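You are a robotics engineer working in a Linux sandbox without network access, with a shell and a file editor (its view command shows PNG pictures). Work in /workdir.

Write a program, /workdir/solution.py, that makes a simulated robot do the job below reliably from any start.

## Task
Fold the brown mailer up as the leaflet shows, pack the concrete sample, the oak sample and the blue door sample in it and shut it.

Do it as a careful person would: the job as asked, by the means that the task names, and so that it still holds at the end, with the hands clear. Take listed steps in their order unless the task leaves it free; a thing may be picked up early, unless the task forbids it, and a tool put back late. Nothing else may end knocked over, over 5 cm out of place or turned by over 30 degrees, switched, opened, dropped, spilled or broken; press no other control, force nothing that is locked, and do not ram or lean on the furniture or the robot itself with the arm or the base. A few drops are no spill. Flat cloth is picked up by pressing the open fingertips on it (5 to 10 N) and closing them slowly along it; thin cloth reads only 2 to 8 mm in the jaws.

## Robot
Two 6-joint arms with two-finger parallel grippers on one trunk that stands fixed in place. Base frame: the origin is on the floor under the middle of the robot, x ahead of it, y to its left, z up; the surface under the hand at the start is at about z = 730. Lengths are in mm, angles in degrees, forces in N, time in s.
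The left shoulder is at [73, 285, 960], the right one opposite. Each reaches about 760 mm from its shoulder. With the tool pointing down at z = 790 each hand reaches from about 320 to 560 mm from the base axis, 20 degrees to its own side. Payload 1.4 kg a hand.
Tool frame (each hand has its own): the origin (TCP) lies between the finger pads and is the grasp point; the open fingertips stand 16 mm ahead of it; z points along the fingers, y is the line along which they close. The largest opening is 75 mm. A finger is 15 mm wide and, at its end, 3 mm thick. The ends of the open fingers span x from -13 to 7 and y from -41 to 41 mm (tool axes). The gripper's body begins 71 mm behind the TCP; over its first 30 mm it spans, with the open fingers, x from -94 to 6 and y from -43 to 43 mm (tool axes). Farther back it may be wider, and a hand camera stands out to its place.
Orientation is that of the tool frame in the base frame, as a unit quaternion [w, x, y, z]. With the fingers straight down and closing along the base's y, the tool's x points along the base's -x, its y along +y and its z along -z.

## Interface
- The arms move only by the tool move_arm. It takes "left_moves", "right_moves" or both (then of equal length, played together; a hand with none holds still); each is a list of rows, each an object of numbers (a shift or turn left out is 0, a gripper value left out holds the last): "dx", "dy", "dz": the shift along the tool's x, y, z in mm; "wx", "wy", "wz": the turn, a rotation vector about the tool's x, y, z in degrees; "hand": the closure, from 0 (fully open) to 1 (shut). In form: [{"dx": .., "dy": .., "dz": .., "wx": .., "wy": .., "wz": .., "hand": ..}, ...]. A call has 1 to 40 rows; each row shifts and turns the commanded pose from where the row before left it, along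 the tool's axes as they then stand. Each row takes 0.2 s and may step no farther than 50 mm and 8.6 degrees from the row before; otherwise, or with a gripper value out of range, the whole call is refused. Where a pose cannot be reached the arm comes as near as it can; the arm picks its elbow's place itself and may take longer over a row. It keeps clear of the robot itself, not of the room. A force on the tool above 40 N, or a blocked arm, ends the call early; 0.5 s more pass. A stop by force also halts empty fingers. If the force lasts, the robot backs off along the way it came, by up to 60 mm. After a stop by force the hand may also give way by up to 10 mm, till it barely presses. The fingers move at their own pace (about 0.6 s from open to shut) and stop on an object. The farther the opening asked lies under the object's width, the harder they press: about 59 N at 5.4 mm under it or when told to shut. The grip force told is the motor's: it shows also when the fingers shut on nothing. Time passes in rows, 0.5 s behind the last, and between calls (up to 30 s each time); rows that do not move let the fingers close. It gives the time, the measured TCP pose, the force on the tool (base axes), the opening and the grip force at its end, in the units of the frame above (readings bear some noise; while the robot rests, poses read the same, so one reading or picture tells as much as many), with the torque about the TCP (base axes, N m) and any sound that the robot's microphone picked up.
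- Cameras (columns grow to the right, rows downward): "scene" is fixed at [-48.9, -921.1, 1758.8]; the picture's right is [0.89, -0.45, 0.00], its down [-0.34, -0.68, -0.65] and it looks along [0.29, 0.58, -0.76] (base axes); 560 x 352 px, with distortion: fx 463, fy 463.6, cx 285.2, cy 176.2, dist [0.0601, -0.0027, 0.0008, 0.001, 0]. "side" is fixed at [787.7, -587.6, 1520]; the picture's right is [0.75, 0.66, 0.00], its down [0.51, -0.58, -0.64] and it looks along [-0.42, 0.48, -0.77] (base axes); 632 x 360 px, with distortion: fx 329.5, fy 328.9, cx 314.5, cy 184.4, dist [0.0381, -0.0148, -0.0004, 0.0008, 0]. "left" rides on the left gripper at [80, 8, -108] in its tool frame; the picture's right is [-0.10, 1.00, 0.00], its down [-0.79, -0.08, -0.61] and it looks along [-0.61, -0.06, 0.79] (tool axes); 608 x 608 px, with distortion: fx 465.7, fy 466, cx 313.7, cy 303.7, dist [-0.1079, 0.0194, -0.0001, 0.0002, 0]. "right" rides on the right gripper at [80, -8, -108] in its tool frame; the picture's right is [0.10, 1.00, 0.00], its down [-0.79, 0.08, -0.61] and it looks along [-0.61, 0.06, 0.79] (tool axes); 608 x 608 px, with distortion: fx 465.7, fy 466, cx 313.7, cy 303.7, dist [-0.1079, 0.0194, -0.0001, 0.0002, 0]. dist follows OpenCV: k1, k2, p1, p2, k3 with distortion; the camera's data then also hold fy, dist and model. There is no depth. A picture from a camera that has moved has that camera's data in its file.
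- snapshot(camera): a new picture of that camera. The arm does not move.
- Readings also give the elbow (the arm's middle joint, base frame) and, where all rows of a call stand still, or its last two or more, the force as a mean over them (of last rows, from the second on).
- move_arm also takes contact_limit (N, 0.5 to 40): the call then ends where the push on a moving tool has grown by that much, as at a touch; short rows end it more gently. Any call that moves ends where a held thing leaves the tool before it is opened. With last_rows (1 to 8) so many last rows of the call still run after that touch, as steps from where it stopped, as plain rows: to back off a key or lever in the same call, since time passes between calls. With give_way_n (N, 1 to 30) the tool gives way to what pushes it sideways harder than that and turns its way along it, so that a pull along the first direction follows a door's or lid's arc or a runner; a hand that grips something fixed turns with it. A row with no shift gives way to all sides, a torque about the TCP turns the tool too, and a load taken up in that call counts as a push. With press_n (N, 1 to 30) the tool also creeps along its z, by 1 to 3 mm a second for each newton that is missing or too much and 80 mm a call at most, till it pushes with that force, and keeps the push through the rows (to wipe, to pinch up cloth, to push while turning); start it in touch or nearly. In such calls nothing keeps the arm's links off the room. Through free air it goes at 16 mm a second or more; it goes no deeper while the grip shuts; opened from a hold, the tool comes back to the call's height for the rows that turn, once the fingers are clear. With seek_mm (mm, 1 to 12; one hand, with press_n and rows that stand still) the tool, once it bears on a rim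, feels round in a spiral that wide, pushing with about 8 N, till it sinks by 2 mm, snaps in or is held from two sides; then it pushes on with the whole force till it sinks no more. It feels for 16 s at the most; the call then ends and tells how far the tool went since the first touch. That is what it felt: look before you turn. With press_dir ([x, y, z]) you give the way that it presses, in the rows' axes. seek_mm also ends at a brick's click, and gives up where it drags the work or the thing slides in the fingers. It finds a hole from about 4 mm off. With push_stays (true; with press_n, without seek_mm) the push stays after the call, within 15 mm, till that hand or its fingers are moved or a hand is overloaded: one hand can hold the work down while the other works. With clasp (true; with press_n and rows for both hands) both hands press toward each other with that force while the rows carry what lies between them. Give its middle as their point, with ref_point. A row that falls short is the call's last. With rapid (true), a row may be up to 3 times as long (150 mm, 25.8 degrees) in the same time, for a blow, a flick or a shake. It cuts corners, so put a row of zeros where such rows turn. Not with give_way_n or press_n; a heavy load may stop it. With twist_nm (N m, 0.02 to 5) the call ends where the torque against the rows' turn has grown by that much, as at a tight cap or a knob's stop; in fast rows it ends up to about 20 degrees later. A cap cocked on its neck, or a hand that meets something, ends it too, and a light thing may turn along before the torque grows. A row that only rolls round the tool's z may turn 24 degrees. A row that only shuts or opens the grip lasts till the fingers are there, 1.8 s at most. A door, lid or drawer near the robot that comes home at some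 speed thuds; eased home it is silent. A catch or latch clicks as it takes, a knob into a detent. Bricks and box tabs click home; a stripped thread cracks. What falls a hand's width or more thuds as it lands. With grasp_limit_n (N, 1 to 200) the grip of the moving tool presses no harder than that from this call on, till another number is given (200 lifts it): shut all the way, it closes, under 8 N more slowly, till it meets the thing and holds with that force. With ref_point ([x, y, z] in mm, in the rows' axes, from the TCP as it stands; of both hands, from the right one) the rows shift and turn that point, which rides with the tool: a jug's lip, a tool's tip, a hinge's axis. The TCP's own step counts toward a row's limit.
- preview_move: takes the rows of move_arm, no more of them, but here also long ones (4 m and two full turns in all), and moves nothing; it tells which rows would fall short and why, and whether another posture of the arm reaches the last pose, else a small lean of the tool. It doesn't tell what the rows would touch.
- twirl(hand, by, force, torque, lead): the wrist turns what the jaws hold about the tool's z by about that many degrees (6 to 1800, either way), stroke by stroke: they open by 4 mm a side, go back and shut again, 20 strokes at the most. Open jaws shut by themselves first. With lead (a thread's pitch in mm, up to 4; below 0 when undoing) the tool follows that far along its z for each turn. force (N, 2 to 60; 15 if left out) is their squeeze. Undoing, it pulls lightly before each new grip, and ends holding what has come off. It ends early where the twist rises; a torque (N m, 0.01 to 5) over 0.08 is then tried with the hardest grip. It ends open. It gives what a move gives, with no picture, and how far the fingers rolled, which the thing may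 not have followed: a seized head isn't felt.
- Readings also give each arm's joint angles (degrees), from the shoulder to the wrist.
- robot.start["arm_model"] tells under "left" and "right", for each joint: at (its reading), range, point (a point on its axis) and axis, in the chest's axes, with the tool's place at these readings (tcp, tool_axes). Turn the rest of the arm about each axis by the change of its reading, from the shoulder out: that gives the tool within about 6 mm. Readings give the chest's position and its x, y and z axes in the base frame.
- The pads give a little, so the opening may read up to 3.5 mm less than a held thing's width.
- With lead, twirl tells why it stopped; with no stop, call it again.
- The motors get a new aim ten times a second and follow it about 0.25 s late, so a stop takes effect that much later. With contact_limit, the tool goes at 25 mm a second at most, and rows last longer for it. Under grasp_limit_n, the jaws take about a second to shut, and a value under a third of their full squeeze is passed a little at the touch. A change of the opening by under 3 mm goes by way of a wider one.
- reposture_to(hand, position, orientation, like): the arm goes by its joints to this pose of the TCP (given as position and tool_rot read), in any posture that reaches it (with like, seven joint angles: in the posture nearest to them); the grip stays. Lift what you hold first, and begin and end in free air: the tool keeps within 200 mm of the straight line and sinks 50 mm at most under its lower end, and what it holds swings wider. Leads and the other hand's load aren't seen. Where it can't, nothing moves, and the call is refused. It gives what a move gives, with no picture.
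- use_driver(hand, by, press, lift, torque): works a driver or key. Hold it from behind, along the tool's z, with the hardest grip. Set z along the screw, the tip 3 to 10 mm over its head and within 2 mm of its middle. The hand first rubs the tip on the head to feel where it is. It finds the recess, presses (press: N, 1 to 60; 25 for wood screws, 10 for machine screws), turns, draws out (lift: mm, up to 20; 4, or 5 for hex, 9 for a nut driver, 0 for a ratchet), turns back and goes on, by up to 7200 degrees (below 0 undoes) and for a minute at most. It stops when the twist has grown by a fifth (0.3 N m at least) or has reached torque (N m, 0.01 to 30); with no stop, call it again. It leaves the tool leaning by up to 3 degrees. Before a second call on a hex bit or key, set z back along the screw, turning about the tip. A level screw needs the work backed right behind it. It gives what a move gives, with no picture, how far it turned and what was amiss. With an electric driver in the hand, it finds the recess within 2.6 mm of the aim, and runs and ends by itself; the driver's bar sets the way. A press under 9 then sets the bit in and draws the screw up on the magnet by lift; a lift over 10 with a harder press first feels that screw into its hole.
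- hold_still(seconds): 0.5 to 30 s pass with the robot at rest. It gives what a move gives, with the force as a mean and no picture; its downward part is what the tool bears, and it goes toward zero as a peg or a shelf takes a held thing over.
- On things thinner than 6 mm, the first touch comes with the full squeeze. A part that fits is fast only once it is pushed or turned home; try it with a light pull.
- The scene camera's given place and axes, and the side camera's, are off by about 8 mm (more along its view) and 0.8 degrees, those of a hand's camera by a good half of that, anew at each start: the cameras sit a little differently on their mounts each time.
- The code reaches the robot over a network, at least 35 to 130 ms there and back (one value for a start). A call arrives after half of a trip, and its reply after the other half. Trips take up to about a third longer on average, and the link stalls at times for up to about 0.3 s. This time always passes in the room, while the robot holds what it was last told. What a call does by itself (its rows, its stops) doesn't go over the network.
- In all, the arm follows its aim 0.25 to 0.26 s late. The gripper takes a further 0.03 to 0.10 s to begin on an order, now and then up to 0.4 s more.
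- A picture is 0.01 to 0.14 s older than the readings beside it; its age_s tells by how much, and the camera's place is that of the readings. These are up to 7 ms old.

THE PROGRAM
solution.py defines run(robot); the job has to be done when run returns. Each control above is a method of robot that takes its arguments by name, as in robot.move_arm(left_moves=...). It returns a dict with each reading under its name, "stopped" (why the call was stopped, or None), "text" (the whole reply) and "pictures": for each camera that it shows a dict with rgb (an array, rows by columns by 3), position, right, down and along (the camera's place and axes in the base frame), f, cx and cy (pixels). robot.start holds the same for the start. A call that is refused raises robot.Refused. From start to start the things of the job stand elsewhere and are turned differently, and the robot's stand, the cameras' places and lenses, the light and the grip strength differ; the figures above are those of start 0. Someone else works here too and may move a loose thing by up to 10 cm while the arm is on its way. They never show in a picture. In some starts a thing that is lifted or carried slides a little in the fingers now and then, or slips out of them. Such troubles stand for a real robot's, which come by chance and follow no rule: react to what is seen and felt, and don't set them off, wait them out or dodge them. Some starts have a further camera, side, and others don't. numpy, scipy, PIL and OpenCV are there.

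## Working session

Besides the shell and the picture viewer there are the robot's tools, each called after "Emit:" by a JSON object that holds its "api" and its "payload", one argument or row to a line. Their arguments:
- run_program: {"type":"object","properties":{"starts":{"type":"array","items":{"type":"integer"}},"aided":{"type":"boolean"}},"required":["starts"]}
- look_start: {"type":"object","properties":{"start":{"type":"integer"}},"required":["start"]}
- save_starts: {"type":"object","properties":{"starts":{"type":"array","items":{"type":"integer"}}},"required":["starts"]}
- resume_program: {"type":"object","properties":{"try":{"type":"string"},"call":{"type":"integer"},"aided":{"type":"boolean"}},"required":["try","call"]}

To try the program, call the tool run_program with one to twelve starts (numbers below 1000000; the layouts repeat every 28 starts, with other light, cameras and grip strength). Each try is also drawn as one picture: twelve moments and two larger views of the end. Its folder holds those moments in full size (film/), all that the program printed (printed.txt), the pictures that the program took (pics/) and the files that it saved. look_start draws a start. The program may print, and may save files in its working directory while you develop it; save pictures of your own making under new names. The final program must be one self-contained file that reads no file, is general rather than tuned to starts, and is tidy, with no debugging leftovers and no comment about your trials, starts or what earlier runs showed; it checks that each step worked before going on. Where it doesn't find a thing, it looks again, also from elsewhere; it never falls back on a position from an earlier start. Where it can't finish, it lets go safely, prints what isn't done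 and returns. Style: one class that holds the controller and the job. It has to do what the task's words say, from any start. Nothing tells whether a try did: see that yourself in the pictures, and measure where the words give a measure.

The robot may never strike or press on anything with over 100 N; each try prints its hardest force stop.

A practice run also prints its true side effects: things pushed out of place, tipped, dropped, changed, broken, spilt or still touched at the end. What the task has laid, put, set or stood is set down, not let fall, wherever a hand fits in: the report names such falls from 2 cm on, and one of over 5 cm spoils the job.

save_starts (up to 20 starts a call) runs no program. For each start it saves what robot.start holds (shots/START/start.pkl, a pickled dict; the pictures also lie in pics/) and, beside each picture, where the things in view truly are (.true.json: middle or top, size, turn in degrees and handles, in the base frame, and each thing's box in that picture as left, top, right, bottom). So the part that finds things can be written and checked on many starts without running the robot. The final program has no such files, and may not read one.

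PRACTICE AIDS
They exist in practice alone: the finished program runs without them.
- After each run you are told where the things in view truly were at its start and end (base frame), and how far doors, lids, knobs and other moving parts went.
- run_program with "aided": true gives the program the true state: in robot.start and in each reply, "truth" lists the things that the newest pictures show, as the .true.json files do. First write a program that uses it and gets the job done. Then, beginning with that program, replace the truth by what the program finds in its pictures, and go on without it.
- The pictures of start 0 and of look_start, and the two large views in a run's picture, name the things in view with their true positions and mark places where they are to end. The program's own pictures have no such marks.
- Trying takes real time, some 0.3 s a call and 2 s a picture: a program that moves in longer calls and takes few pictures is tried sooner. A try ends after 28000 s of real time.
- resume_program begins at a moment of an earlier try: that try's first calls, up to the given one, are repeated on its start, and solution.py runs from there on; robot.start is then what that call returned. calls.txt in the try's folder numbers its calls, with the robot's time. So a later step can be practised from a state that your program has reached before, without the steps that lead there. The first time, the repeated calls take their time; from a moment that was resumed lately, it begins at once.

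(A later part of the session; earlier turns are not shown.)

Emit:
{"api": "run_program", "payload": {
  "starts": [140,143,144,104,216,164],
  "aided": true
}}

```text
start 140: the program ran to its end; ended at 1276 s after 745 calls; force stops 2, the hardest at 40 N; side effects: none; picture: runs/090_start140/film.png
truly, at the start (base frame, mm): brown mailer middle [299.0, -319.0, 731.0], turned -90.0 degrees; concrete sample middle [238.0, 81.0, 738.0], turned -58.0 degrees; brown mailer inside top [303.0, -319.0, 733.0], turned -90.0 degrees; oak sample middle [533.0, 192.0, 738.0], turned 119.0 degrees; blue door sample middle [241.0, -21.0, 738.0], turned -65.0 degrees; brown mailer left inner wall middle [299.0, -100.0, 731.0], turned to 0.0 degrees (shut 90.0, open 0.0); brown mailer left outer wall middle [299.0, -179.0, 731.0], turned to 0.0 degrees (shut 90.0, open 0.0); brown mailer back wall middle [397.0, -320.0, 731.0], turned to -0.0 degrees (shut 90.0, open 0.0); brown mailer left back ear middle [395.0, -192.0, 731.0], turned to 0.0 degrees (shut 90.0, open 0.0); brown mailer left wall top middle [299.0, -140.0, 731.0], turned to 0.0 degrees (shut 90.0, open 0.0); brown mailer front wall middle [201.0, -319.0, 731.0], turned to 0.0 degrees (shut 90.0, open 0.0); brown mailer left front ear middle [202.0, -192.0, 731.0], turned to -0.0 degrees (shut 90.0, open 0.0); brown mailer lid middle [493.0, -320.0, 731.0], turned to -0.0 degrees (shut 90.0, open 0.0); brown mailer left lid wing middle [493.0, -200.0, 731.0], turned to 0.0 degrees (shut 90.0, open 0.0); brown mailer right back ear middle [395.0, -447.0, 731.0], turned to 0.0 degrees (shut 90.0, open 0.0); brown mailer right outer wall middle [299.0, -459.0, 731.0], turned to 0.0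 degrees (shut 90.0, open 0.0)
truly, at the end (base frame, mm): brown mailer middle [396.0, -44.0, 731.0], turned -90.0 degrees; concrete sample middle [390.0, -103.0, 741.0], turned 90.0 degrees; brown mailer inside top [400.0, -44.0, 733.0], turned -90.0 degrees; oak sample middle [393.0, 19.0, 741.0], turned 86.0 degrees; blue door sample middle [389.0, -43.0, 741.0], turned 90.0 degrees; brown mailer left wall top middle [396.0, 56.0, 805.0], turned to 83.2 degrees (shut 90.0, open 0.0); brown mailer left front ear middle [360.0, 56.0, 768.0], turned to 89.5 degrees (shut 90.0, open 0.0); brown mailer left lid wing middle [397.0, 48.0, 775.0], turned to 89.2 degrees (shut 90.0, open 0.0); brown mailer left outer wall middle [396.0, 59.0, 768.0], turned to 89.7 degrees (shut 90.0, open 0.0); brown mailer left inner wall middle [396.0, 52.0, 769.0], turned to 96.2 degrees (shut 90.0, open 0.0); brown mailer right wall top middle [396.0, -144.0, 805.0], turned to 89.3 degrees (shut 90.0, open 0.0); brown mailer lid middle [396.0, -44.0, 802.0], turned to 91.2 degrees (shut 90.0, open 0.0); swivel spout middle [409.0, 387.0, 842.0], turned 50.0 degrees; brown mailer left back ear middle [429.0, 56.0, 766.0], turned to 89.6 degrees (shut 90.0, open 0.0); brown mailer front wall middle [332.0, -44.0, 768.0], turned to 86.3 degrees (shut 90.0, open 0.0); brown mailer tuck flap middle [337.0, -44.0, 767.0], turned to 88.4 degrees (shut 90.0, open 0.0)
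truly, parts that move: brown mailer left inner wall turns from 90 (shut) to 0 (open) degrees: 0 at the start, -0.1 to 111.8 on the way, 96.2 at the end; brown mailer left outer wall turns from 90 (shut) to 0 (open) degrees: 0 at the start, -0.1 to 90.4 on the way, 89.7 at the end; brown mailer back wall turns from 90 (shut) to 0 (open) degrees: -0 at the start, -0 to 91.1 on the way, 91 at the end; brown mailer left back ear turns from 90 (shut) to 0 (open) degrees: 0 at the start, -3.6 to 155.7 on the way, 89.6 at the end; brown mailer left wall top turns from 90 (shut) to 0 (open) degrees: 0 at the start, -0.9 to 98.5 on the way, 83.2 at the end; brown mailer front wall turns from 90 (shut) to 0 (open) degrees: 0 at the start, 0 to 147.3 on the way, 86.3 at the end; brown mailer left front ear turns from 90 (shut) to 0 (open) degrees: -0 at the start, -27.9 to 148.2 on the way, 89.5 at the end; brown mailer lid turns from 90 (shut) to 0 (open) degrees: -0 at the start, -20.4 to 91.2 on the way, 91.2 at the end
While I tried to move the mailer: stopped in row 5 (right hand): the force on the tool passed its limit at 40 N (the readings are from after the stop); the commanded pose is now the measured one
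While I tried to move the mailer: stopped in row 15 (right hand): the force on the tool passed its limit at 40 N (the readings are from after the stop); the commanded pose is now the measured one
The finger slipped off a flap's edge.
DROP on blue [ 39.3 -25.4   0. ] {'name': 'concrete sample', 'centre': [493.0, 178.0, 751.0], 'size': [48.0, 75.0, 16.0], 'yaw': 67.0, 'tilt': 21, 'foot_top_z': [730.0, 772.0]} [451.0, 208.0, 738.0]
While I tried to pack the samples: dropped
The concrete sample lies on or under another one.
The mailer is folded, packed and shut.
t1276 {'Li': 96, 'Lt': 83, 'Lo': 90, 'Lfe': 90, 'Lbe': 90, 'Lw': 89, 'front': 86, 'back': 91, 'Ro': 90, 'Rfe': 90, 'lid': 91, 'Rbe': 90, 'tuck': 88, 'Rw': 91, 'Rt': 89, 'Ri': 90}

start 143: the program ran to its end; ended at 1244 s after 695 calls; force stops 0; side effects: none; picture: runs/090_start143/film.png
truly, at the start (base frame, mm): brown mailer middle [388.0, -143.0, 731.0], turned -88.0 degrees; concrete sample middle [453.0, 296.0, 738.0], turned 178.0 degrees; brown mailer inside top [392.0, -142.0, 733.0], turned -88.0 degrees; oak sample middle [617.0, 293.0, 738.0], turned -176.0 degrees; blue door sample middle [530.0, 110.0, 738.0], turned -57.0 degrees; brown mailer front wall middle [290.0, -145.0, 731.0], turned to 0.0 degrees (shut 90.0, open 0.0); brown mailer left front ear middle [287.0, -18.0, 731.0], turned to -0.0 degrees (shut 90.0, open 0.0); brown mailer left outer wall middle [383.0, -3.0, 731.0], turned to 0.0 degrees (shut 90.0, open 0.0); brown mailer left wall top middle [382.0, 37.0, 731.0], turned to 0.0 degrees (shut 90.0, open 0.0); brown mailer back wall middle [486.0, -140.0, 731.0], turned to -0.0 degrees (shut 90.0, open 0.0); brown mailer left back ear middle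 [480.0, -12.0, 731.0], turned to 0.0 degrees (shut 90.0, open 0.0); brown mailer left inner wall middle [381.0, 77.0, 731.0], turned to 0.0 degrees (shut 90.0, open 0.0); soap pump flange middle [370.0, 525.0, 760.0], turned -90.0 degrees; brown mailer right front ear middle [295.0, -273.0, 731.0], turned to -0.0 degrees (shut 90.0, open 0.0); spout bush middle [350.0, 425.0, 747.0], turned -90.0 degrees; brown mailer right outer wall middle [392.0, -282.0, 731.0], turned to -0.0 degrees (shut 90.0, open 0.0)
truly, at the end (base frame, mm): brown mailer middle [391.0, -46.0, 731.0], turned -91.0 degrees; concrete sample middle [386.0, -107.0, 741.0], turned 93.0 degrees; brown mailer inside top [395.0, -46.0, 733.0], turned -91.0 degrees; oak sample middle [385.0, 15.0, 741.0], turned 85.0 degrees; blue door sample middle [382.0, -47.0, 741.0], turned -91.0 degrees; brown mailer left wall top middle [393.0, 55.0, 805.0], turned to 82.9 degrees (shut 90.0, open 0.0); brown mailer right wall top middle [389.0, -146.0, 805.0], turned to 78.3 degrees (shut 90.0, open 0.0); brown mailer left front ear middle [357.0, 55.0, 768.0], turned to 89.5 degrees (shut 90.0, open 0.0); brown mailer left lid wing middle [394.0, 45.0, 775.0], turned to 91.9 degrees (shut 90.0, open 0.0); brown mailer left outer wall middle [393.0, 58.0, 768.0], turned to 89.7 degrees (shut 90.0, open 0.0); brown mailer left inner wall middle [393.0, 51.0, 769.0], turned to 96.5 degrees (shut 90.0, open 0.0); brown mailer right front ear middle [353.0, -145.0, 768.0], turned to 89.5 degrees (shut 90.0, open 0.0); brown mailer lid middle [391.0, -46.0, 802.0], turned to 91.2 degrees (shut 90.0, open 0.0); brown mailer left back ear middle [426.0, 54.0, 766.0], turned to 89.6 degrees (shut 90.0, open 0.0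); brown mailer right outer wall middle [389.0, -149.0, 768.0], turned to 89.7 degrees (shut 90.0, open 0.0); brown mailer right lid wing middle [391.0, -138.0, 775.0], turned to 89.4 degrees (shut 90.0, open 0.0)
truly, parts that move: brown mailer front wall turns from 90 (shut) to 0 (open) degrees: 0 at the start, -0.1 to 147.2 on the way, 86.4 at the end; brown mailer left front ear turns from 90 (shut) to 0 (open) degrees: -0 at the start, -27.9 to 145.5 on the way, 89.5 at the end; brown mailer left outer wall turns from 90 (shut) to 0 (open) degrees: 0 at the start, -0.1 to 90.3 on the way, 89.7 at the end; brown mailer left wall top turns from 90 (shut) to 0 (open) degrees: 0 at the start, -0.9 to 98.4 on the way, 82.9 at the end; brown mailer back wall turns from 90 (shut) to 0 (open) degrees: -0 at the start, -0 to 91.1 on the way, 91 at the end; brown mailer left back ear turns from 90 (shut) to 0 (open) degrees: 0 at the start, -3.6 to 153.3 on the way, 89.6 at the end; brown mailer left inner wall turns from 90 (shut) to 0 (open) degrees: 0 at the start, -0.4 to 111.2 on the way, 96.5 at the end; brown mailer right front ear turns from 90 (shut) to 0 (open) degrees: -0 at the start, -27.9 to 150.4 on the way, 89.5 at the end
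The finger slipped off a flap's edge.
DROP on blue [32. 16.  0.] {'name': 'concrete sample', 'centre': [386.0, 241.0, 748.0], 'size': [48.0, 75.0, 16.0], 'yaw': 74.0, 'tilt': 26, 'foot_top_z': [730.0, 765.0]} [357.0, 209.0, 738.0]
While I tried to pack the samples: dropped
The mailer is folded, packed and shut.
t1244 {'front': 86, 'Lfe': 90, 'Lo': 90, 'Lt': 83, 'back': 91, 'Lbe': 90, 'Li': 96, 'Rfe': 90, 'Ro': 90, 'Rbe': 90, 'Rt': 78, 'Ri': 101, 'Lw': 92, 'lid': 91, 'Rw': 89, 'tuck': 88}

start 144: the program ran to its end; ended at 1173 s after 683 calls; force stops 1, the hardest at 40 N; side effects: tap nozzle was pushed out of place; picture: runs/090_start144/film.png
truly, at the start (base frame, mm): brown mailer middle [307.0, -159.0, 731.0], turned -109.0 degrees; concrete sample middle [397.0, 180.0, 738.0], turned 155.0 degrees; brown mailer inside top [311.0, -161.0, 733.0], turned -109.0 degrees; oak sample middle [273.0, 120.0, 738.0], turned 178.0 degrees; blue door sample middle [256.0, 253.0, 738.0], turned -64.0 degrees; brown mailer left inner wall middle [377.0, 48.0, 731.0], turned to 0.0 degrees (shut 90.0, open 0.0); brown mailer left wall top middle [365.0, 11.0, 731.0], turned to 0.0 degrees (shut 90.0, open 0.0); brown mailer left outer wall middle [352.0, -27.0, 731.0], turned to 0.0 degrees (shut 90.0, open 0.0); brown mailer left front ear middle [256.0, -7.0, 731.0], turned to -0.0 degrees (shut 90.0, open 0.0); brown mailer front wall middle [214.0, -128.0, 731.0], turned to 0.0 degrees (shut 90.0, open 0.0); soap nozzle middle [411.0, 361.0, 742.0], turned 80.0 degrees; spout trim ring middle [320.0, 375.0, 736.0], turned -90.0 degrees; brown mailer left back ear middle [439.0, -70.0, 731.0], turned to 0.0 degrees (shut 90.0, open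 0.0); swivel spout middle [459.0, 437.0, 842.0], turned 50.0 degrees; spout bush middle [250.0, 375.0, 747.0], turned -90.0 degrees; brown mailer right front ear middle [174.0, -249.0, 731.0], turned to -0.0 degrees (shut 90.0, open 0.0)
truly, at the end (base frame, mm): brown mailer middle [390.0, -45.0, 731.0], turned -90.0 degrees; concrete sample middle [388.0, -103.0, 741.0], turned 93.0 degrees; brown mailer inside top [394.0, -45.0, 733.0], turned -90.0 degrees; oak sample middle [389.0, 18.0, 741.0], turned -96.0 degrees; blue door sample middle [387.0, -43.0, 741.0], turned -91.0 degrees; brown mailer left wall top middle [391.0, 55.0, 805.0], turned to 82.7 degrees (shut 90.0, open 0.0); brown mailer left front ear middle [355.0, 55.0, 768.0], turned to 89.5 degrees (shut 90.0, open 0.0); brown mailer right wall top middle [390.0, -145.0, 805.0], turned to 84.9 degrees (shut 90.0, open 0.0); brown mailer left lid wing middle [392.0, 47.0, 775.0], turned to 89.2 degrees (shut 90.0, open 0.0); brown mailer left outer wall middle [391.0, 59.0, 768.0], turned to 89.7 degrees (shut 90.0, open 0.0); brown mailer left inner wall middle [391.0, 51.0, 769.0], turned to 96.7 degrees (shut 90.0, open 0.0); brown mailer lid middle [390.0, -45.0, 802.0], turned to 91.2 degrees (shut 90.0, open 0.0); brown mailer right front ear middle [354.0, -145.0, 768.0], turned to 89.5 degrees (shut 90.0, open 0.0); brown mailer left back ear middle [424.0, 55.0, 766.0], turned to 89.6 degrees (shut 90.0, open 0.0); brown mailer front wall middle [327.0, -45.0, 768.0], turned to 86.7 degrees (shut 90.0, open 0.0); brown mailer right outer wall middle [390.0, -148.0, 768.0], turned to 89.6 degrees (shut 90.0, open 0.0)
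truly, parts that move: brown mailer left inner wall turns from 90 (shut) to 0 (open) degrees: 0 at the start, 0 to 111 on the way, 96.7 at the end; brown mailer left wall top turns from 90 (shut) to 0 (open) degrees: 0 at the start, -0.9 to 98 on the way, 82.7 at the end; brown mailer left outer wall turns from 90 (shut) to 0 (open) degrees: 0 at the start, -0.1 to 90.4 on the way, 89.7 at the end; brown mailer left front ear turns from 90 (shut) to 0 (open) degrees: -0 at the start, -27.9 to 146.4 on the way, 89.5 at the end; brown mailer front wall turns from 90 (shut) to 0 (open) degrees: 0 at the start, -0.1 to 147 on the way, 86.7 at the end; brown mailer left back ear turns from 90 (shut) to 0 (open) degrees: 0 at the start, -3.7 to 155.3 on the way, 89.6 at the end; brown mailer right front ear turns from 90 (shut) to 0 (open) degrees: -0 at the start, -27.9 to 152 on the way, 89.5 at the end; brown mailer right outer wall turns from 90 (shut) to 0 (open) degrees: -0 at the start, -0.1 to 90.4 on the way, 89.6 at the end
DROP on blue [-25.9 -25.2   0. ] {'name': 'concrete sample', 'centre': [371.0, 343.0, 754.0], 'size': [48.0, 75.0, 16.0], 'yaw': 73.0, 'tilt': 0, 'foot_top_z': [746.0, 762.0]} [402.0, 364.0, 738.0]
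While I tried to pack the samples: dropped
The blue sample lies on or under another one.
While I tried to pack the samples: stopped in row 3 (left hand): the force on the tool passed its limit at 40 N (the readings are from after the stop); the commanded pose is now the measured one
The blue sample lies on or under another one.
The mailer is folded, packed and shut.
t1172 {'Li': 97, 'Lt': 83, 'Lo': 90, 'Lfe': 90, 'Lbe': 90, 'Ro': 90, 'Rt': 85, 'Ri': 94, 'Rbe': 90, 'Rfe': 90, 'back': 91, 'Rw': 90, 'front': 87, 'Lw': 89, 'lid': 91, 'tuck': 88}

start 104: the program ran to its end; ended at 2355 s after 1541 calls; force stops 0; side effects: none; picture: runs/090_start104/film.png
truly, at the start (base frame, mm): brown mailer middle [250.0, -352.0, 731.0], turned 139.0 degrees; concrete sample middle [272.0, 1.0, 738.0], turned -116.0 degrees; brown mailer inside top [248.0, -355.0, 733.0], turned 139.0 degrees; oak sample middle [385.0, -34.0, 738.0], turned -144.0 degrees; blue door sample middle [409.0, -147.0, 738.0], turned 61.0 degrees; soap pump flange middle [491.0, 181.0, 760.0], turned -135.0 degrees; brown mailer back wall middle [187.0, -427.0, 731.0], turned to -0.0 degrees (shut 90.0, open 0.0); brown mailer front wall middle [314.0, -278.0, 731.0], turned to 0.0 degrees (shut 90.0, open 0.0); brown mailer left outer wall middle [357.0, -443.0, 731.0], turned to 0.0 degrees (shut 90.0, open 0.0); spout bush middle [407.0, 124.0, 747.0], turned -135.0 degrees; brown mailer left back ear middle [285.0, -508.0, 731.0], turned to 0.0 degrees (shut 90.0, open 0.0); brown mailer right outer wall middle [144.0, -261.0, 731.0], turned to 0.0 degrees (shut 90.0, open 0.0); brown mailer left front ear middle [410.0, -362.0, 731.0], turned to -0.0 degrees (shut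 90.0, open 0.0); soap pump middle [541.0, 131.0, 778.0], turned -135.0 degrees; brown mailer right back ear middle [91.0, -342.0, 731.0], turned to 0.0 degrees (shut 90.0, open 0.0); brown mailer left wall top middle [387.0, -469.0, 731.0], turned to 0.0 degrees (shut 90.0, open 0.0)
truly, at the end (base frame, mm): brown mailer middle [276.0, -147.0, 731.0], turned -111.0 degrees; concrete sample middle [273.0, -106.0, 741.0], turned 72.0 degrees; brown mailer inside top [280.0, -149.0, 733.0], turned -111.0 degrees; oak sample middle [58.0, -704.0, 738.0], turned 0.0 degrees; blue door sample middle [167.0, -681.0, 738.0], turned 16.0 degrees; brown mailer tuck flap middle [348.0, -175.0, 956.0], turned to 9.8 degrees (shut 90.0, open 0.0); brown mailer right lid wing middle [306.0, -286.0, 863.0], turned to -10.4 degrees (shut 90.0, open 0.0); brown mailer lid middle [344.0, -173.0, 864.0], turned to -2.0 degrees (shut 90.0, open 0.0); brown mailer right wall top middle [240.0, -241.0, 805.0], turned to 81.8 degrees (shut 90.0, open 0.0); brown mailer left lid wing middle [387.0, -62.0, 864.0], turned to 1.3 degrees (shut 90.0, open 0.0); brown mailer right back ear middle [274.0, -254.0, 769.0], turned to 89.5 degrees (shut 90.0, open 0.0); brown mailer right inner wall middle [241.0, -237.0, 769.0], turned to 97.5 degrees (shut 90.0, open 0.0); brown mailer right outer wall middle [239.0, -244.0, 768.0], turned to 89.6 degrees (shut 90.0, open 0.0); brown mailer right front ear middle [206.0, -228.0, 768.0], turned to 89.5 degrees (shut 90.0, open 0.0); brown mailer left wall top middle [312.0, -54.0, 805.0], turned to 85.5 degrees (shut 90.0, open 0.0); spout bush middle [381.0, 95.0, 747.0], turned -136.0 degrees
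truly, parts that move: brown mailer back wall turns from 90 (shut) to 0 (open) degrees: -0 at the start, -0 to 86.6 on the way, 85.8 at the end; brown mailer front wall turns from 90 (shut) to 0 (open) degrees: 0 at the start, 0 to 147 on the way, 86.6 at the end; brown mailer left outer wall turns from 90 (shut) to 0 (open) degrees: 0 at the start, -0.1 to 90.4 on the way, 89.6 at the end; brown mailer left back ear turns from 90 (shut) to 0 (open) degrees: 0 at the start, -1.2 to 154.8 on the way, 89.5 at the end; brown mailer right outer wall turns from 90 (shut) to 0 (open) degrees: 0 at the start, -0.1 to 90.3 on the way, 89.6 at the end; brown mailer left front ear turns from 90 (shut) to 0 (open) degrees: -0 at the start, -27.9 to 154.8 on the way, 89.5 at the end; brown mailer right back ear turns from 90 (shut) to 0 (open) degrees: 0 at the start, -3.1 to 153.3 on the way, 89.5 at the end; brown mailer left wall top turns from 90 (shut) to 0 (open) degrees: 0 at the start, 0 to 98.7 on the way, 85.5 at the end
to move the mailer: a pose was out of reach
While I tried to move the mailer: a pose was out of reach
While I tried to pack the samples: I could not move the mailer
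While I tried to move the mailer: a pose was out of reach
While I tried to move the mailer: a pose was out of reach
While I tried to move the mailer: a pose was out of reach
While I tried to move the mailer: a pose was out of reach
While I tried to pack the samples: I could not move the mailer
While I tried to move the mailer: a pose was out of reach
While I tried to move the mailer: a pose was out of reach
While I tried to move the mailer: a pose was out of reach
While I tried to move the mailer: a pose was out of reach
While I tried to pack the samples: I could not move the mailer
While I tried to move the mailer: a pose was out of reach
While I tried to move the mailer: a pose was out of reach
While I tried to move the mailer: a pose was out of reach
While I tried to move the mailer: a pose was out of reach
While I tried to pack the samples: I could not move the mailer
While I tried to move the mailer: a pose was out of reach
While I tried to move the mailer: a pose was out of reach
While I tried to move the mailer: a pose was out of reach
While I tried to move the mailer: a pose was out of reach
While I tried to pack the samples: I could not move the mailer
While I tried to move the mailer: a pose was out of reach
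While I tried to move the mailer: a pose was out of reach
While I tried to move the mailer: a pose was out of reach
While I tried to move the mailer: a pose was out of reach
While I tried to pack the samples: I could not move the mailer
While I tried to move the mailer: a pose was out of reach
While I tried to move the mailer: a pose was out of reach
While I tried to move the mailer: a pose was out of reach
While I tried to move the mailer: a pose was out of reach
While I tried to pack the samples: I could not move the mailer
While I tried to move the mailer: a pose was out of reach
While I tried to move the mailer: a pose was out of reach
While I tried to move the mailer: a pose was out of reach
While I tried to move the mailer: a pose was out of reach
While I tried to pack the samples: I could not move the mailer
Stopped: I could not pack the samples. Not done: packing the samples, shutting the mailer.
t2355 {'front': 87, 'Rfe': 90, 'Ro': 90, 'Lfe': 90, 'back': 86, 'Lo': 90, 'Rt': 82, 'Rbe': 90, 'Lt': 86, 'Li': 94, 'Ri': 98, 'Lbe': 90, 'Rw': -10, 'lid': -2, 'tuck': 10, 'Lw': 1}

start 216: the program ran to its end; ended at 1100 s after 638 calls; force stops 1, the hardest at 47 N; side effects: none; picture: runs/090_start216/film.png
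truly, at the start (base frame, mm): brown mailer middle [250.0, -352.0, 731.0], turned 139.0 degrees; concrete sample middle [272.0, 1.0, 738.0], turned -116.0 degrees; brown mailer inside top [248.0, -355.0, 733.0], turned 139.0 degrees; oak sample middle [385.0, -35.0, 738.0], turned -144.0 degrees; blue door sample middle [409.0, -147.0, 738.0], turned 61.0 degrees; soap pump flange middle [491.0, 180.0, 760.0], turned -135.0 degrees; brown mailer front wall middle [314.0, -278.0, 731.0], turned to 0.0 degrees (shut 90.0, open 0.0); brown mailer left outer wall middle [357.0, -443.0, 731.0], turned to 0.0 degrees (shut 90.0, open 0.0); brown mailer left front ear middle [410.0, -362.0, 731.0], turned to -0.0 degrees (shut 90.0, open 0.0); brown mailer back wall middle [186.0, -427.0, 731.0], turned to -0.0 degrees (shut 90.0, open 0.0); brown mailer left wall top middle [387.0, -469.0, 731.0], turned to 0.0 degrees (shut 90.0, open 0.0); brown mailer left back ear middle [284.0, -509.0, 731.0], turned to 0.0 degrees (shut 90.0, open 0.0); spout bush middle [407.0, 124.0, 747.0], turned -135.0 degrees; soap pump middle [541.0, 131.0, 778.0], turned -135.0 degrees; brown mailer left inner wall middle [417.0, -495.0, 731.0], turned to 0.0 degrees (shut 90.0, open 0.0); brown mailer right front ear middle [216.0, -196.0, 731.0], turned to -0.0 degrees (shut 90.0, open 0.0)
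truly, at the end (base frame, mm): brown mailer middle [359.0, -62.0, 731.0], turned -105.0 degrees; concrete sample middle [-99.0, -622.0, 738.0], turned -17.0 degrees; brown mailer inside top [363.0, -63.0, 733.0], turned -105.0 degrees; oak sample middle [59.0, -702.0, 738.0], turned -1.0 degrees; blue door sample middle [166.0, -690.0, 738.0], turned 17.0 degrees; brown mailer right lid wing middle [408.0, -198.0, 863.0], turned to -11.3 degrees (shut 90.0, open 0.0); brown mailer tuck flap middle [441.0, -83.0, 956.0], turned to 10.2 degrees (shut 90.0, open 0.0); brown mailer left lid wing middle [463.0, 34.0, 864.0], turned to -0.0 degrees (shut 90.0, open 0.0); brown mailer left wall top middle [384.0, 35.0, 805.0], turned to 82.0 degrees (shut 90.0, open 0.0); brown mailer right wall top middle [334.0, -159.0, 805.0], turned to 82.2 degrees (shut 90.0, open 0.0); brown mailer left front ear middle [349.0, 44.0, 768.0], turned to 89.5 degrees (shut 90.0, open 0.0); brown mailer left outer wall middle [385.0, 38.0, 768.0], turned to 89.6 degrees (shut 90.0, open 0.0); brown mailer left inner wall middle [383.0, 31.0, 769.0], turned to 97.3 degrees (shut 90.0, open 0.0); brown mailer lid middle [433.0, -81.0, 864.0], turned to -3.6 degrees (shut 90.0, open 0.0); brown mailer right outer wall middle [333.0, -162.0, 768.0], turned to 89.6 degrees (shut 90.0, open 0.0); brown mailer right front ear middle [299.0, -150.0, 768.0], turned to 89.5 degrees (shut 90.0, open 0.0)
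truly, parts that move: brown mailer front wall turns from 90 (shut) to 0 (open) degrees: 0 at the start, 0 to 145.1 on the way, 86.7 at the end; brown mailer left outer wall turns from 90 (shut) to 0 (open) degrees: 0 at the start, -0.1 to 90.5 on the way, 89.6 at the end; brown mailer left front ear turns from 90 (shut) to 0 (open) degrees: -0 at the start, -23.4 to 145.1 on the way, 89.5 at the end; brown mailer back wall turns from 90 (shut) to 0 (open) degrees: -0 at the start, -0 to 86.1 on the way, 85.1 at the end; brown mailer left wall top turns from 90 (shut) to 0 (open) degrees: 0 at the start, 0 to 94 on the way, 82 at the end; brown mailer left back ear turns from 90 (shut) to 0 (open) degrees: 0 at the start, -1.2 to 156.6 on the way, 89.5 at the end; brown mailer left inner wall turns from 90 (shut) to 0 (open) degrees: 0 at the start, 0 to 111.4 on the way, 97.3 at the end; brown mailer right front ear turns from 90 (shut) to 0 (open) degrees: -0 at the start, -23.4 to 149.4 on the way, 89.5 at the end
The finger slipped off a flap's edge.
While I tried to pack the samples: stopped in row 3 (right hand): the force on the tool passed its limit at 47 N (the readings are from after the stop); the commanded pose is now the measured one
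While I tried to pack the samples: the concrete sample is not where it was
Stopped: the concrete sample is not in sight. Not done: packing the samples, shutting the mailer.
t1100 {'front': 87, 'Rfe': 90, 'Lfe': 90, 'back': 85, 'Lo': 90, 'Lt': 82, 'Ro': 90, 'Li': 97, 'Ri': 97, 'Rbe': 90, 'Rt': 82, 'Lbe': 90, 'lid': -4, 'Rw': -11, 'tuck': 10}

start 164: the program ran to its end; ended at 827 s after 473 calls; force stops 0; side effects: none; picture: runs/090_start164/film.png
truly, at the start (base frame, mm): brown mailer middle [351.0, -189.0, 731.0], turned -125.0 degrees; concrete sample middle [359.0, 166.0, 738.0], turned 85.0 degrees; brown mailer inside top [354.0, -191.0, 733.0], turned -125.0 degrees; oak sample middle [511.0, 124.0, 738.0], turned -42.0 degrees; blue door sample middle [333.0, 278.0, 738.0], turned -90.0 degrees; brown mailer front wall middle [271.0, -132.0, 731.0], turned to 0.0 degrees (shut 90.0, open 0.0); brown mailer left front ear middle [346.0, -29.0, 731.0], turned to -0.0 degrees (shut 90.0, open 0.0); brown mailer left outer wall middle [432.0, -74.0, 731.0], turned to 0.0 degrees (shut 90.0, open 0.0); brown mailer left wall top middle [455.0, -42.0, 731.0], turned to 0.0 degrees (shut 90.0, open 0.0); brown mailer left inner wall middle [478.0, -10.0, 731.0], turned to 0.0 degrees (shut 90.0, open 0.0); brown mailer back wall middle [431.0, -245.0, 731.0], turned to -0.0 degrees (shut 90.0, open 0.0); brown mailer right front ear middle [199.0, -237.0, 731.0], turned to -0.0 degrees (shut 90.0, open 0.0); brown mailer left back ear middle [504.0, -140.0, 731.0], turned to 0.0 degrees (shut 90.0, open 0.0); brown mailer right outer wall middle [270.0, -303.0, 731.0], turned to -0.0 degrees (shut 90.0, open 0.0); spout bush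 middle [250.0, 375.0, 747.0], turned -90.0 degrees; soap nozzle middle [411.0, 361.0, 742.0], turned 80.0 degrees
truly, at the end (base frame, mm): brown mailer middle [387.0, -40.0, 731.0], turned -90.0 degrees; concrete sample middle [370.0, 225.0, 754.0], turned 85.0 degrees; brown mailer inside top [391.0, -40.0, 733.0], turned -90.0 degrees; oak sample middle [550.0, 195.0, 738.0], turned -101.0 degrees; blue door sample middle [359.0, 214.0, 738.0], turned -106.0 degrees; brown mailer left lid wing middle [464.0, 79.0, 864.0], turned to 0.1 degrees (shut 90.0, open 0.0); brown mailer tuck flap middle [474.0, -41.0, 955.0], turned to 8.6 degrees (shut 90.0, open 0.0); brown mailer left wall top middle [388.0, 60.0, 805.0], turned to 81.9 degrees (shut 90.0, open 0.0); brown mailer right lid wing middle [463.0, -160.0, 864.0], turned to 0.1 degrees (shut 90.0, open 0.0); brown mailer left front ear middle [352.0, 60.0, 768.0], turned to 89.5 degrees (shut 90.0, open 0.0); brown mailer right wall top middle [387.0, -141.0, 805.0], turned to 83.0 degrees (shut 90.0, open 0.0); brown mailer left outer wall middle [388.0, 63.0, 768.0], turned to 89.6 degrees (shut 90.0, open 0.0); brown mailer left inner wall middle [388.0, 56.0, 769.0], turned to 97.4 degrees (shut 90.0, open 0.0); brown mailer lid middle [464.0, -41.0, 863.0], turned to -4.8 degrees (shut 90.0, open 0.0); brown mailer left back ear middle [424.0, 59.0, 769.0], turned to 89.5 degrees (shut 90.0, open 0.0); brown mailer right front ear middle [351.0, -140.0, 768.0], turned to 89.5 degrees (shut 90.0, open 0.0)
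truly, parts that move: brown mailer front wall turns from 90 (shut) to 0 (open) degrees: 0 at the start, 0 to 145.8 on the way, 86.2 at the end; brown mailer left front ear turns from 90 (shut) to 0 (open) degrees: -0 at the start, -25.3 to 147.1 on the way, 89.5 at the end; brown mailer left outer wall turns from 90 (shut) to 0 (open) degrees: 0 at the start, -0.1 to 90.3 on the way, 89.6 at the end; brown mailer left wall top turns from 90 (shut) to 0 (open) degrees: 0 at the start, -0.9 to 97.7 on the way, 81.9 at the end; brown mailer left inner wall turns from 90 (shut) to 0 (open) degrees: 0 at the start, 0 to 111 on the way, 97.4 at the end; brown mailer back wall turns from 90 (shut) to 0 (open) degrees: -0 at the start, -0 to 86.1 on the way, 85.6 at the end; brown mailer right front ear turns from 90 (shut) to 0 (open) degrees: -0 at the start, -25.3 to 150.7 on the way, 89.5 at the end; brown mailer left back ear turns from 90 (shut) to 0 (open) degrees: 0 at the start, -3 to 154.1 on the way, 89.5 at the end
DROP on blue [20.  11.2  0. ] {'name': 'concrete sample', 'centre': [370.0, 225.0, 754.0], 'size': [48.0, 75.0, 16.0], 'yaw': 85.0, 'tilt': 0, 'foot_top_z': [746.0, 762.0]} [359.0, 214.0, 738.0]
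While I tried to pack the samples: dropped
Stopped: the concrete sample is not in sight. Not done: packing the samples, shutting the mailer.
t827 {'Lfe': 90, 'Li': 97, 'Lt': 82, 'Lo': 90, 'Ro': 90, 'front': 86, 'Rt': 83, 'Ri': 96, 'Rbe': 90, 'Rfe': 90, 'back': 86, 'Lbe': 90, 'lid': -5, 'tuck': 9}
```

```bash
cd /workdir/runs; grep -n SAMPLES 090_start164/log.txt | tail -3 | cut -c1-250; echo; awk '/MARK right/{f=1} f' 090_start104/log.txt | head -70 | cut -c1-220; echo; awk '/MARK right/{f=1} f' 090_start216/log.txt | grep -v -E "watch_from|view_from" | tail -32 | cut -c1-220
```

```text
421:813 SAMPLES | concrete 8,1/-1 0.42 0.41 0.35 0.27 0.18 | oak 1,-2/-1 0.69 0.56 0.27 0.24 0.16 | blue 2,0/1 0.36
423:816 SAMPLES | concrete 8,1/-1 0.42 0.39 0.27 0.17 0.16 | oak 1,-2/-1 0.79 0.30 0.29 0.18 0.17 | blue 2,-0/1 0.37
425:822 SAMPLES | concrete 8,1/-1 0.42 0.39 0.27 0.17 0.16 | oak 1,-2/-1 0.79 0.30 0.29 0.18 0.17 | blue 2,-0/1 0.37

1086 MARK right {'front': 86, 'Rfe': 90, 'Ro': 90, 'Lfe': 90, 'back': 86, 'Lo': 90, 'Rt': 82, 'Rbe': 90, 'Lt': 86, 'Li': 94, 'Ri': 98, 'Lbe': 90, 'Rw': -10, 'lid': -4, 'tuck': 10, 'Lw': 0}
1086 STEP move the mailer
1089    carry>fly r(-68 -55 115) e(-1 1 1) F(1 0 1) w49  
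1090    carry r(-65 -28 46) e(-1 -0 2) F(-0 -0 2) w49  
1091    carry r(-64 -28 46) e(-0 -0 2) F(-1 0 2) w2 front=87 
1095    carry r(-169 56 46) e(4 0 2) F(1 -2 7) w2 box(-103 80 -3) tilt1  
1097    carry r(-59 -28 46) e(4 -0 2) F(1 -0 1) w49 box(4 -1 -1)  
1098    carry>lift_off r(-67 -53 108) e(0 1 -1) F(-0 0 -1) w49  
1101    look>park>watch_from r(-11 -253 332) e(1 -0 0) F(0 -0 -1) w75  
1102 LOOK 39 [362.6 -61.5 -14.2] off [-1.5 -0.9 -0.8] n [0.7] front=87+0 back=86-1 Rw=-10+10
1105    find_samples>view_from>watch_from r(-50 -333 330) e(1 -0 1) F(1 -1 0) w75 box(-1 -1 -1)  
1107    find_samples>view_from>watch_from r(-111 -448 327) e(-0 1 -1) F(-0 0 -2) w75  
1109    find_samples>view_from>watch_from r(-222 -556 288) e(0 0 -0) F(-0 1 -1) w75  
1115    find_samples>view_from>watch_from r(-17 -253 331) e(1 0 -1) F(0 -1 -1) w75  
1117    find_samples>view_from>watch_from l(-225 167 250) e(0 -1 -0) F(1 0 1) w75  
1120    find_samples>view_from>watch_from l(-168 274 257) e(-1 1 -1) F(-1 0 -0) w75  
1123    find_samples>view_from>watch_from l(-110 200 485) e(3 0 -0) F(0 -1 -1) w75  
1129    find_samples>view_from>watch_from l(-167 371 264) e(-0 -0 -0) F(1 -0 -0) w75  
1129 SAMPLES | concrete 2,-2/-1 0.97 0.28 0.25 0.21 0.07 | oak 3,-1/1 0.88 0.57 0.38 0.37 0.37 | blue 2,0/-1 0.87 0.38
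1137    grasp>close_look>fly r(-248 -633 86) e(1 -0 1) F(-0 -0 0) w69  
1137 close concrete [ -47.5 -649.5   72.8] 0,-0/-0 0.97
1138    put_in>grasp r(-254 -674 32) e(-0 -0 2) F(-0 2 1) w69  
1140    put_in>grasp r(-254 -674 7) e(-0 -0 1) F(1 1 0) w69  
1141    put_in>grasp r(-254 -673 7) e(-1 0 1) F(1 0 2) w47  
1143    pack_one>put_in r(-150 -679 46) e(2 2 0) F(-0 -1 -2) w47  
1145    pack_one>put_in r(-151 -681 47) e(2 -0 1) F(0 2 0) w58  
1146      
1147    pack>despite_trouble r(-151 -681 47) e(2 -0 1) F(0 1 -0) w58  
1149    pack>despite_trouble r(-153 -682 145) e(-1 -1 -1) F(-1 2 -1) w58  
1151    look>park>watch_from l(-136 169 329) e(2 1 0) F(-1 -0 -4) w75  
1157    look>park>watch_from r(-17 -254 332) e(1 -1 -0) F(0 -0 -1) w75  
1158 LOOK 40 [362.3 -61.2 -14.2] off [-1.1 -1.1 -0.8] n [0.6] front=87+0 back=86-1 Rw=-10+10
1162    find_samples>view_from>watch_from r(-49 -332 329) e(1 0 -0) F(-0 0 0) w75  
1164    find_samples>view_from>watch_from r(-111 -449 327) e(-1 1 -0) F(-1 0 0) w75  
1166    find_samples>view_from>watch_from r(-220 -556 289) e(2 1 0) F(1 1 -1) w75  
1171    find_samples>view_from>watch_from r(-16 -253 332) e(1 0 0) F(-0 0 -2) w75  
1174    find_samples>view_from>watch_from l(-225 168 250) e(-0 -0 -1) F(1 1 0) w75  
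1177    find_samples>view_from>watch_from l(-167 274 258) e(-0 0 -0) F(-0 -0 1) w75  
1179    find_samples>view_from>watch_from l(-112 200 484) e(-0 1 -0) F(0 -1 -1) w75  
1186    find_samples>view_from>watch_from l(-167 370 265) e(-0 -2 1) F(1 -0 0) w75  
1186 SAMPLES | concrete 3,-10/1 0.85 0.28 0.27 0.17 0.15 | oak 436,880/45 0.63 0.36 0.36 0.35 0.34 | blue 2,1/-0 0.86 0.34
1194    grasp>close_look>fly r(-139 -648 86) e(-1 0 1) F(0 0 1) w69  
1194 close concrete [  43.5 -693.    62.2] -4,-12/1 0.77
1195    transfer>grasp r(-154 -692 31) e(1 1 1) F(-0 2 1) w69  
1196    transfer>grasp r(-154 -692 14) e(1 2 8) F(-4 10 30) w68  
1198    transfer>grasp r(-146 -697 15) e(9 -3 9) F(-1 10 29) w49  
1208    put_in>transfer r(3 36 121) e(-0 -1 -0) F(-1 -3 -1) w49  
1210    transfer>set_sample_down r(2 37 21) e(-1 -0 0) F(0 0 0) w49  
1211    transfer>set_sample_down r(-0 34 6) e(-3 -3 -3) F(-1 -3 0) w49  
1213    transfer>set_sample_down r(2 37 8) e(-1 0 -1) F(1 2 -1) w52  
1214    put_in>put_in r(2 37 118) e(-1 -0 -1) F(-0 -2 -2) w52  
1214 inside con[-18.8  35.3  11. ]/5/0 oak[-126.5 -698.5    8. ]/-75/0 blu[ -27.2 -648.1    8. ]/-59/0
1217    look>park>watch_from l(-139 170 329) e(-2 2 1) F(1 -0 -1) w75  
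1224    look>park>watch_from r(-15 -254 333) e(2 -1 1) F(-1 1 1) w75  
1224 LOOK 41 [362.9 -61.9 -14.3] off [-1.8 -0.6 -0.7] n [0.8] front=87+0 back=86-1 Rw=-10+10
1224 nudge oak [494. 178. 135.] [-77.8 -77.8   0. ] [np.float64(19.279106887204193), np.float64(32.923238749513)]
1224 CROWDED right 79
1240    drag>press_on>fly r(77 276 66) e(6 9 20) F(1 -0 8) w0 tilt2 Lw=1 
1242    nudge>drag>press_on r(99 317 28) e(8 13 24) F(-3 -4 11) w0 box(-9 -0 1) Lw=-1 
1244    set_aside>nudge>drag r(32 207 18) e(6 13 14) F(1 1 6) w0 box(-35 -62 -5) Lw=3 
1246    nudge>drag>lift_off r(9 165 39) e(-1 2 -1) F(1 3 -2) w0 box(-62 -104 -7)  
1253 STOP a pose was out of reach right hand out of reach, approached as far as the arm can: row 28 (row 28: the arm can't take that pose from this posture; short by 24.0 mm and 2.0 degrees)
1255    look>park>watch_from r(-62 -269 714) e(-0 1 0) F(-0 -0 -1) w0 lid=-2 Lw=1 
1258    look>park>watch_from r(-17 -253 332) e(0 -0 1) F(1 -0 2) w75  
1259 LOOK 42 [ 275.8 -147.7  -20.9] off [-0.1  0.7 -0.1] n [0.9] front=87+1 back=86+0 Rw=-10+10
1263    find_samples>view_from>watch_from r(40 -223 329) e(0 1 0) F(0 -0 0) w75 box(-0 1 -0)  
1265    find_samples>view_from>watch_from r(-9 -347 326) e(-2 1 -1) F(-0 1 -0) w75  
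1267    find_samples>view_from>watch_from r(-107 -468 289) e(-2 -1 1) F(0 1 -2) w75  
1272    find_samples>view_from>watch_from r(64 -143 332) e(2 -1 -0) F(1 -1 0) w75  
1275    find_samples>view_from>watch_from l(-193 252 250) e(-0 -1 0) F(2 0 1) w75  

939 MARK right {'front': 87, 'Rfe': 90, 'Lfe': 90, 'back': 85, 'Lo': 90, 'Lt': 82, 'Ro': 90, 'Li': 97, 'Ri': 97, 'Rbe': 90, 'Rt': 82, 'Lbe': 90, 'lid': -4, 'Rw': -11, 'tuck': 10, 'Lw': 0}
939 STEP move the mailer
942    carry>fly r(-68 -55 114) e(-1 1 1) F(0 0 1) w49  
943    carry r(-64 -28 45) e(0 0 1) F(2 0 -0) w49  
944    carry r(-64 -28 44) e(-0 0 0) F(0 1 0) w2  
947    carry r(-172 49 45) e(1 -0 1) F(0 1 4) w2 box(-106 73 -3)  
948    carry r(-63 -28 44) e(0 -0 0) F(0 -0 0) w48 box(2 -1 -1)  
950    carry>lift_off r(-66 -55 108) e(1 -1 -1) F(-0 -0 -2) w48  
953 LOOK 34 [359.4 -60.4 -14. ] off [ 0.  -1.7 -1. ] n [0.8] front=87+1 back=85-2 Rw=-11+11
980 SAMPLES | concrete 2,1/0 0.94 0.31 0.30 0.11 0.00 | oak 2,2/0 0.88 0.55 0.36 0.36 0.29 | blue 2,2/-0 0.86 0.38
988    grasp>close_look>fly r(-248 -629 84) e(3 1 -1) F(1 -0 -1) w69  
988 close concrete [ -48.5 -650.5   72.8] 0,-0/-0 0.98
989    put_in>grasp r(-253 -674 30) e(1 0 -0) F(0 3 1) w69  
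991 STOP stopped in row 3 (right hand): the force on the tool passed its limit at 47 N (the readings are from after the stop); the commanded pose is now the measured one
992    put_in>grasp r(-253 -674 22) e(-0 -0 -0) F(1 0 0) w69  
993    pack>despite_trouble r(-253 -674 22) e(-0 -0 -0) F(0 1 -0) w68  
995    pack>despite_trouble r(-252 -674 121) e(2 -0 -1) F(-0 -1 -1) w69  
1004 LOOK 35 [359.5 -59.8 -14. ] off [-0.  -2.3 -1. ] n [0.9] front=87+0 back=85-2 Rw=-11+11
1030 SAMPLES | concrete 602,66/-31 0.42 0.26 0.23 0.00 0.00 | oak 2,2/0 0.86 0.50 0.33 0.33 0.33 | blue 2,1/-0 0.88
1035 SAMPLES | concrete 602,66/-31 0.42 0.22 0.19 0.00 0.00 | oak 2,2/0 0.86 0.35 0.34 0.34 0.26 | blue 2,1/-0 0.88
1041 SAMPLES | concrete 602,66/-31 0.52 0.29 0.22 0.19 0.00 | oak 2,2/0 0.86 0.34 0.31 0.20 0.18 | blue 2,1/-0 0.88 0.14
1048    grasp>close_look>fly r(237 -474 93) e(-1 5 7) F(-2 2 5) w68  
1048 close concrete [ 518.5 -620.    54.8] 618,2/-18 0.00
1049    pack>despite_trouble r(235 -474 90) e(-3 5 5) F(-3 1 4) w68  
1050    pack>despite_trouble r(237 -478 185) e(-1 1 0) F(-3 1 -1) w69  
1056 LOOK 36 [359.5 -60.3 -14. ] off [-0.1 -1.8 -1. ] n [1.] front=87+0 back=85-2 Rw=-11+11
1083 SAMPLES | concrete 612,59/-34 0.30 0.27 0.12 0.00 0.00 | oak 2,2/1 0.88 0.38 0.37 0.37 0.37 | blue 2,2/-0 0.87
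1088 SAMPLES | concrete 612,59/-34 0.30 0.25 0.19 0.00 0.00 | oak 2,2/1 0.88 0.56 0.37 0.37 0.19 | blue 2,2/-0 0.87
1094 SAMPLES | concrete 611,58/-28 0.30 0.25 0.19 0.00 0.00 | oak 2,2/1 0.88 0.37 0.37 0.23 0.20 | blue 2,2/-0 0.87 0.12
```

```bash
cd /workdir/dev; cat plan.py
```

```text
# ---- the plan. A lean is the fingers' tilt toward the box's x and y, and the bearing of the camera's side.
NO_PUSH = np.zeros(3)
SHUT, OPEN = 0.0, 75.0
OTHER = {"left": "right", "right": "left"}
SIGN = {"left": 1, "right": -1}
# The joint postures from which the hands' cameras watch the box, and those from which the left one scans the bench.
LOOKOUTS = {"left": np.array([37.0, -8, 90, 77, 84, -16]), "right": np.array([-6.0, -17, 97, 84, 72, -57])}
BENCH_VIEWS = np.array([[40.0, -10, 110, 80, 90, 45], [20, -20, 115, 75, 110, 85], [5, -20, 80, 80, 65, 100],
                        [0, -20, 115, 75, 90, -100], [-15, -20, 90, 75, 85, -100], [30, 5, 75, 70, 85, 0]])
# The ears in turn: their side and wall, and the lean of the hand that holds the blank meanwhile.
EARS = (("right", "back", (18, -15, 240)), ("left", "front", (5, 10, 120)),
        ("right", "front", (5, -10, 210)), ("left", "back", (5, 10, 120)))
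STATIONS = ("flat", "back wall", *(f"{side} {wall} ear" for side, wall, _ in EARS), "side edges", "lid",
            "first side", "second side", "packing")
# The work is done before the robot's middle or, where other things stand there, farther right. A site has
#   boxes: the box's pose at each station; passes: poses that it keeps to while it turns to the left
#   swept: the circles that the card sweeps; bounds: bearings and distances beyond which the hands travel high
#   holding: where and how the left hand holds the blank while the back wall rises
#   picker: the hand that moves the samples; views: further postures from which the right camera scans the bench
#   parking: the x and y of places to set samples aside, and those x that leave room for each other
#   handy: where the picker can grasp a sample however it is turned; beside: where it lifts one over the box's wall.
SITES = (
    dict(boxes=((392, -90, -97), (410, -65, -70), *[(440, -100, -29)] * 2, *[(440, -100, 27)] * 2,
                *[(430, -130, 0)] * 3, (430, -146, 0), (385, -40, 0)),
         passes=(), swept=(((440, -100), 275), ((385, -145), 286)), bounds=((0, 640), (90, 250)),
         holding=((-30, 215), (53, 10, 255)), picker="left", views=(),
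         parking=(range(264, 660, 12), range(-100, 240, 10), (360, 456, 552)), handy=(410, 140), beside=(-25, 225)),
    dict(boxes=((373, -157, -102), (485, -136, -101), (340, -215, -19), (353, -262, -24), (380, -180, 14),
                (493, -197, 45), (349, -173, -1), (423, -185, 18), (400, -279, -6), (443, -159, -13), (357, -60, -14)),
         passes=((390, -275, -60), (360, -265, -30)),
         swept=(((385, -230), 275), ((400, -150), 320), ((350, -380), 230)),
         bounds=((0, 560), (45, 430), (-45, 715)), holding=((-23, -232), (-8, 0, 197)), picker="right",
         views=np.array([[-22.0, -22, 100, 84, 90, 0], [-62, -22, 100, 84, 90, 0], [-100, -10, 100, 75, 90, 0]]),
         parking=(range(-60, 200, 12), range(-760, -640, 10), (-48, 60, 168)), handy=(420, -160), beside=(130, -255)),
)
BLANK_MIDDLE = np.array([55.0, 0.0, 0.0])
PRESS_SPOTS = np.array([[x, y, CARD + 2] for x in range(-120, 311, 20) for y in range(-240, 241, 20)
                        if all(on_blank((x + dx, y + dy), 3) for dx in (-12, 12) for dy in (-12, 12))], float)
TIP_CORNERS = np.array([[x, s * y, z] for x, y, z in ((6.5, 2.5, 0), (-3, 2.5, 0), (-12, 3.5, -5)) for s in (1, -1)])
# Card springs back, so each crease is bent far past square and held there for some seconds.
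DWELL = 5.0
# An ear's sweep: its angle, the angle that its wall gives way to, and the hand's lean for each ear.
EAR_SWEEP = ((0, 78), (25, 82), (55, 84), (75, 83), (95, 81), (125, 76), (143, 74), (156, 72.5))
EAR_LEANS = {
    "right back ear": [(-24, 40, 165), (0, 42, 150), (16, 40, 135), (24, 34, 120), (32, 32, 120), (40, 32, 120),
                       (45, 30, 120), (47, 29, 120)],
    "left back ear": [(-24, -48, 165), (0, -50, 180), (24, -56, 180), (44, -55, 180), (48, -42, 165), (42, -34, 140),
                      (40, -36, 124), (37, -34, 115)],
    "right front ear": [(24, 24, 105), (20, 20, 105), (14, 16, 105), (10, 16, 105), (8, 16, 105), (4, 16, 105),
                        (2, 16, 105), (0, 16, 105)],
}
EAR_LEANS["left front ear"] = [(x, -y, 360 - camera) for x, y, camera in EAR_LEANS["right front ear"]]
# A side's roll: the angles of its outer wall, top and inner wall, how far up the inner wall the leading fingertip
# lies, its push and its x, the hand's lean along and across the box, and the y of the trailing fingertip.
ROLL_SWEEP = ((3, 8, 14, 56, 0, 0, 20, 48, 0), (25, 9, 18, 56, 0, 4, 30, 48, 0), (50, 9, 20, 48, 1, 8, 38, 48, 0),
              (72, 8, 18, 34, 2, 10, 42, 46, 0), (88, 8, 18, 26, 2, 12, 42, 44, 104),
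              (90, 25, 22, 26, 4, 12, 42, 42, 110), (90, 52, 24, 30, 4, 12, 42, 38, 105),
              (90, 78, 26, 36, 4, 12, 40, 30, 101), (90, 88, 36, 42, 3, 12, 40, 20, 102),
              (90, 90, 55, 48, 1, 12, 40, 8, 104), (90, 90, 70, 52, 0, 12, 40, 0, 108))
# The angles of the finished tray's creases.
TRAY = {"front": 86, "back": 87, "lid": -5}
SIDE_WALL = {side: {f"{side} {part}": angle for part, angle in (("outer", 90), ("top", 83), ("inner", 97),
                                                                ("front ear", 90), ("back ear", 90))} for side in HANDS}
OPEN_BOX = {**TRAY, **SIDE_WALL["left"], **SIDE_WALL["right"]}
# A wing's sweep: its angle, how far out the fingertips touch it, and the hand's lean along and across the box.
WING_SWEEP = ((0, 47, 6, -42), (25, 48, 6, -40), (50, 49, 6, -34), (75, 48, 10, -28), (100, 46, 16, -26),
              (125, 46, 26, -26), (150, 46, 40, -26), (174, 46, 48, -30))
# The lid's sweep: the angles of the lid and the tuck flap, how far down the flap the leading fingertip lies, the
# hand's lean, how far the trailing finger stays off the lid, and the push along the box and down.
LID_SWEEP = ((20, 68, 42, 24, 18, 1, 1), (33, 90, 40, 22, 12, 1.5, 2), (44, 109, 38, 22, 6, 2.5, 3),
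             (53, 114, 36, 22, 1, 2, 3), (64, 113, 32, 16, -1, 0, 3.5), (73, 107, 25, 10, -2, -2, 4.5),
             (79, 99, 18, 7, -2, -3.5, 5.5))
# The lean of the fingers along a sample as it goes into the box, and where across the box each in turn is set down.
PACKING_LEAN = 28
SLOTS = (-37, 35, -2.7)


def raised(pose, by):
    return pose[0] + by * EZ, pose[1], NO_PUSH


def backed(pose, by):
    return pose[0] - by * pose[1][:, 2], pose[1], NO_PUSH


def panel_point(panel, point, folds):
    turn, shift = panel_frames(folds)[panel]
    return turn @ point + shift


def face_point(panel, xy, folds, lean, gap=0.0):
    """Where the shut fingertips stand when they touch a panel's outer face at a place."""
    turn, shift = panel_frames(folds)[panel]
    normal = turn[:, 2]
    return turn @ [*xy, 0] + shift - normal * ((TIP_CORNERS @ leaning(*lean).T @ normal).max() + gap)


def grasp_pose(place, style, z=TABLE):
    """The pose of the fingertips round a sample, for a style: the end they come from, their lean and their tilt."""
    end, lean, tilt = style
    turn = rot(EZ, place[2] + end)
    return np.array([*place[:2], z + 6]) + turn @ [3, 0, 0], turn @ rot(EX, tilt) @ leaning(lean, 0, 180), NO_PUSH


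def room_to_work(place, site):
    """How far a sample stays from where the blank will pass."""
    corners = sample_corners(place)[:4, :2]
    return min(np.linalg.norm(corners - centre, axis=1).min() - radius for centre, radius in site["swept"])


def footprint(place, grown):
    return paint(MAP.shape[:2], [cells(sample_corners(place, grown)[:4])]) > 0
```

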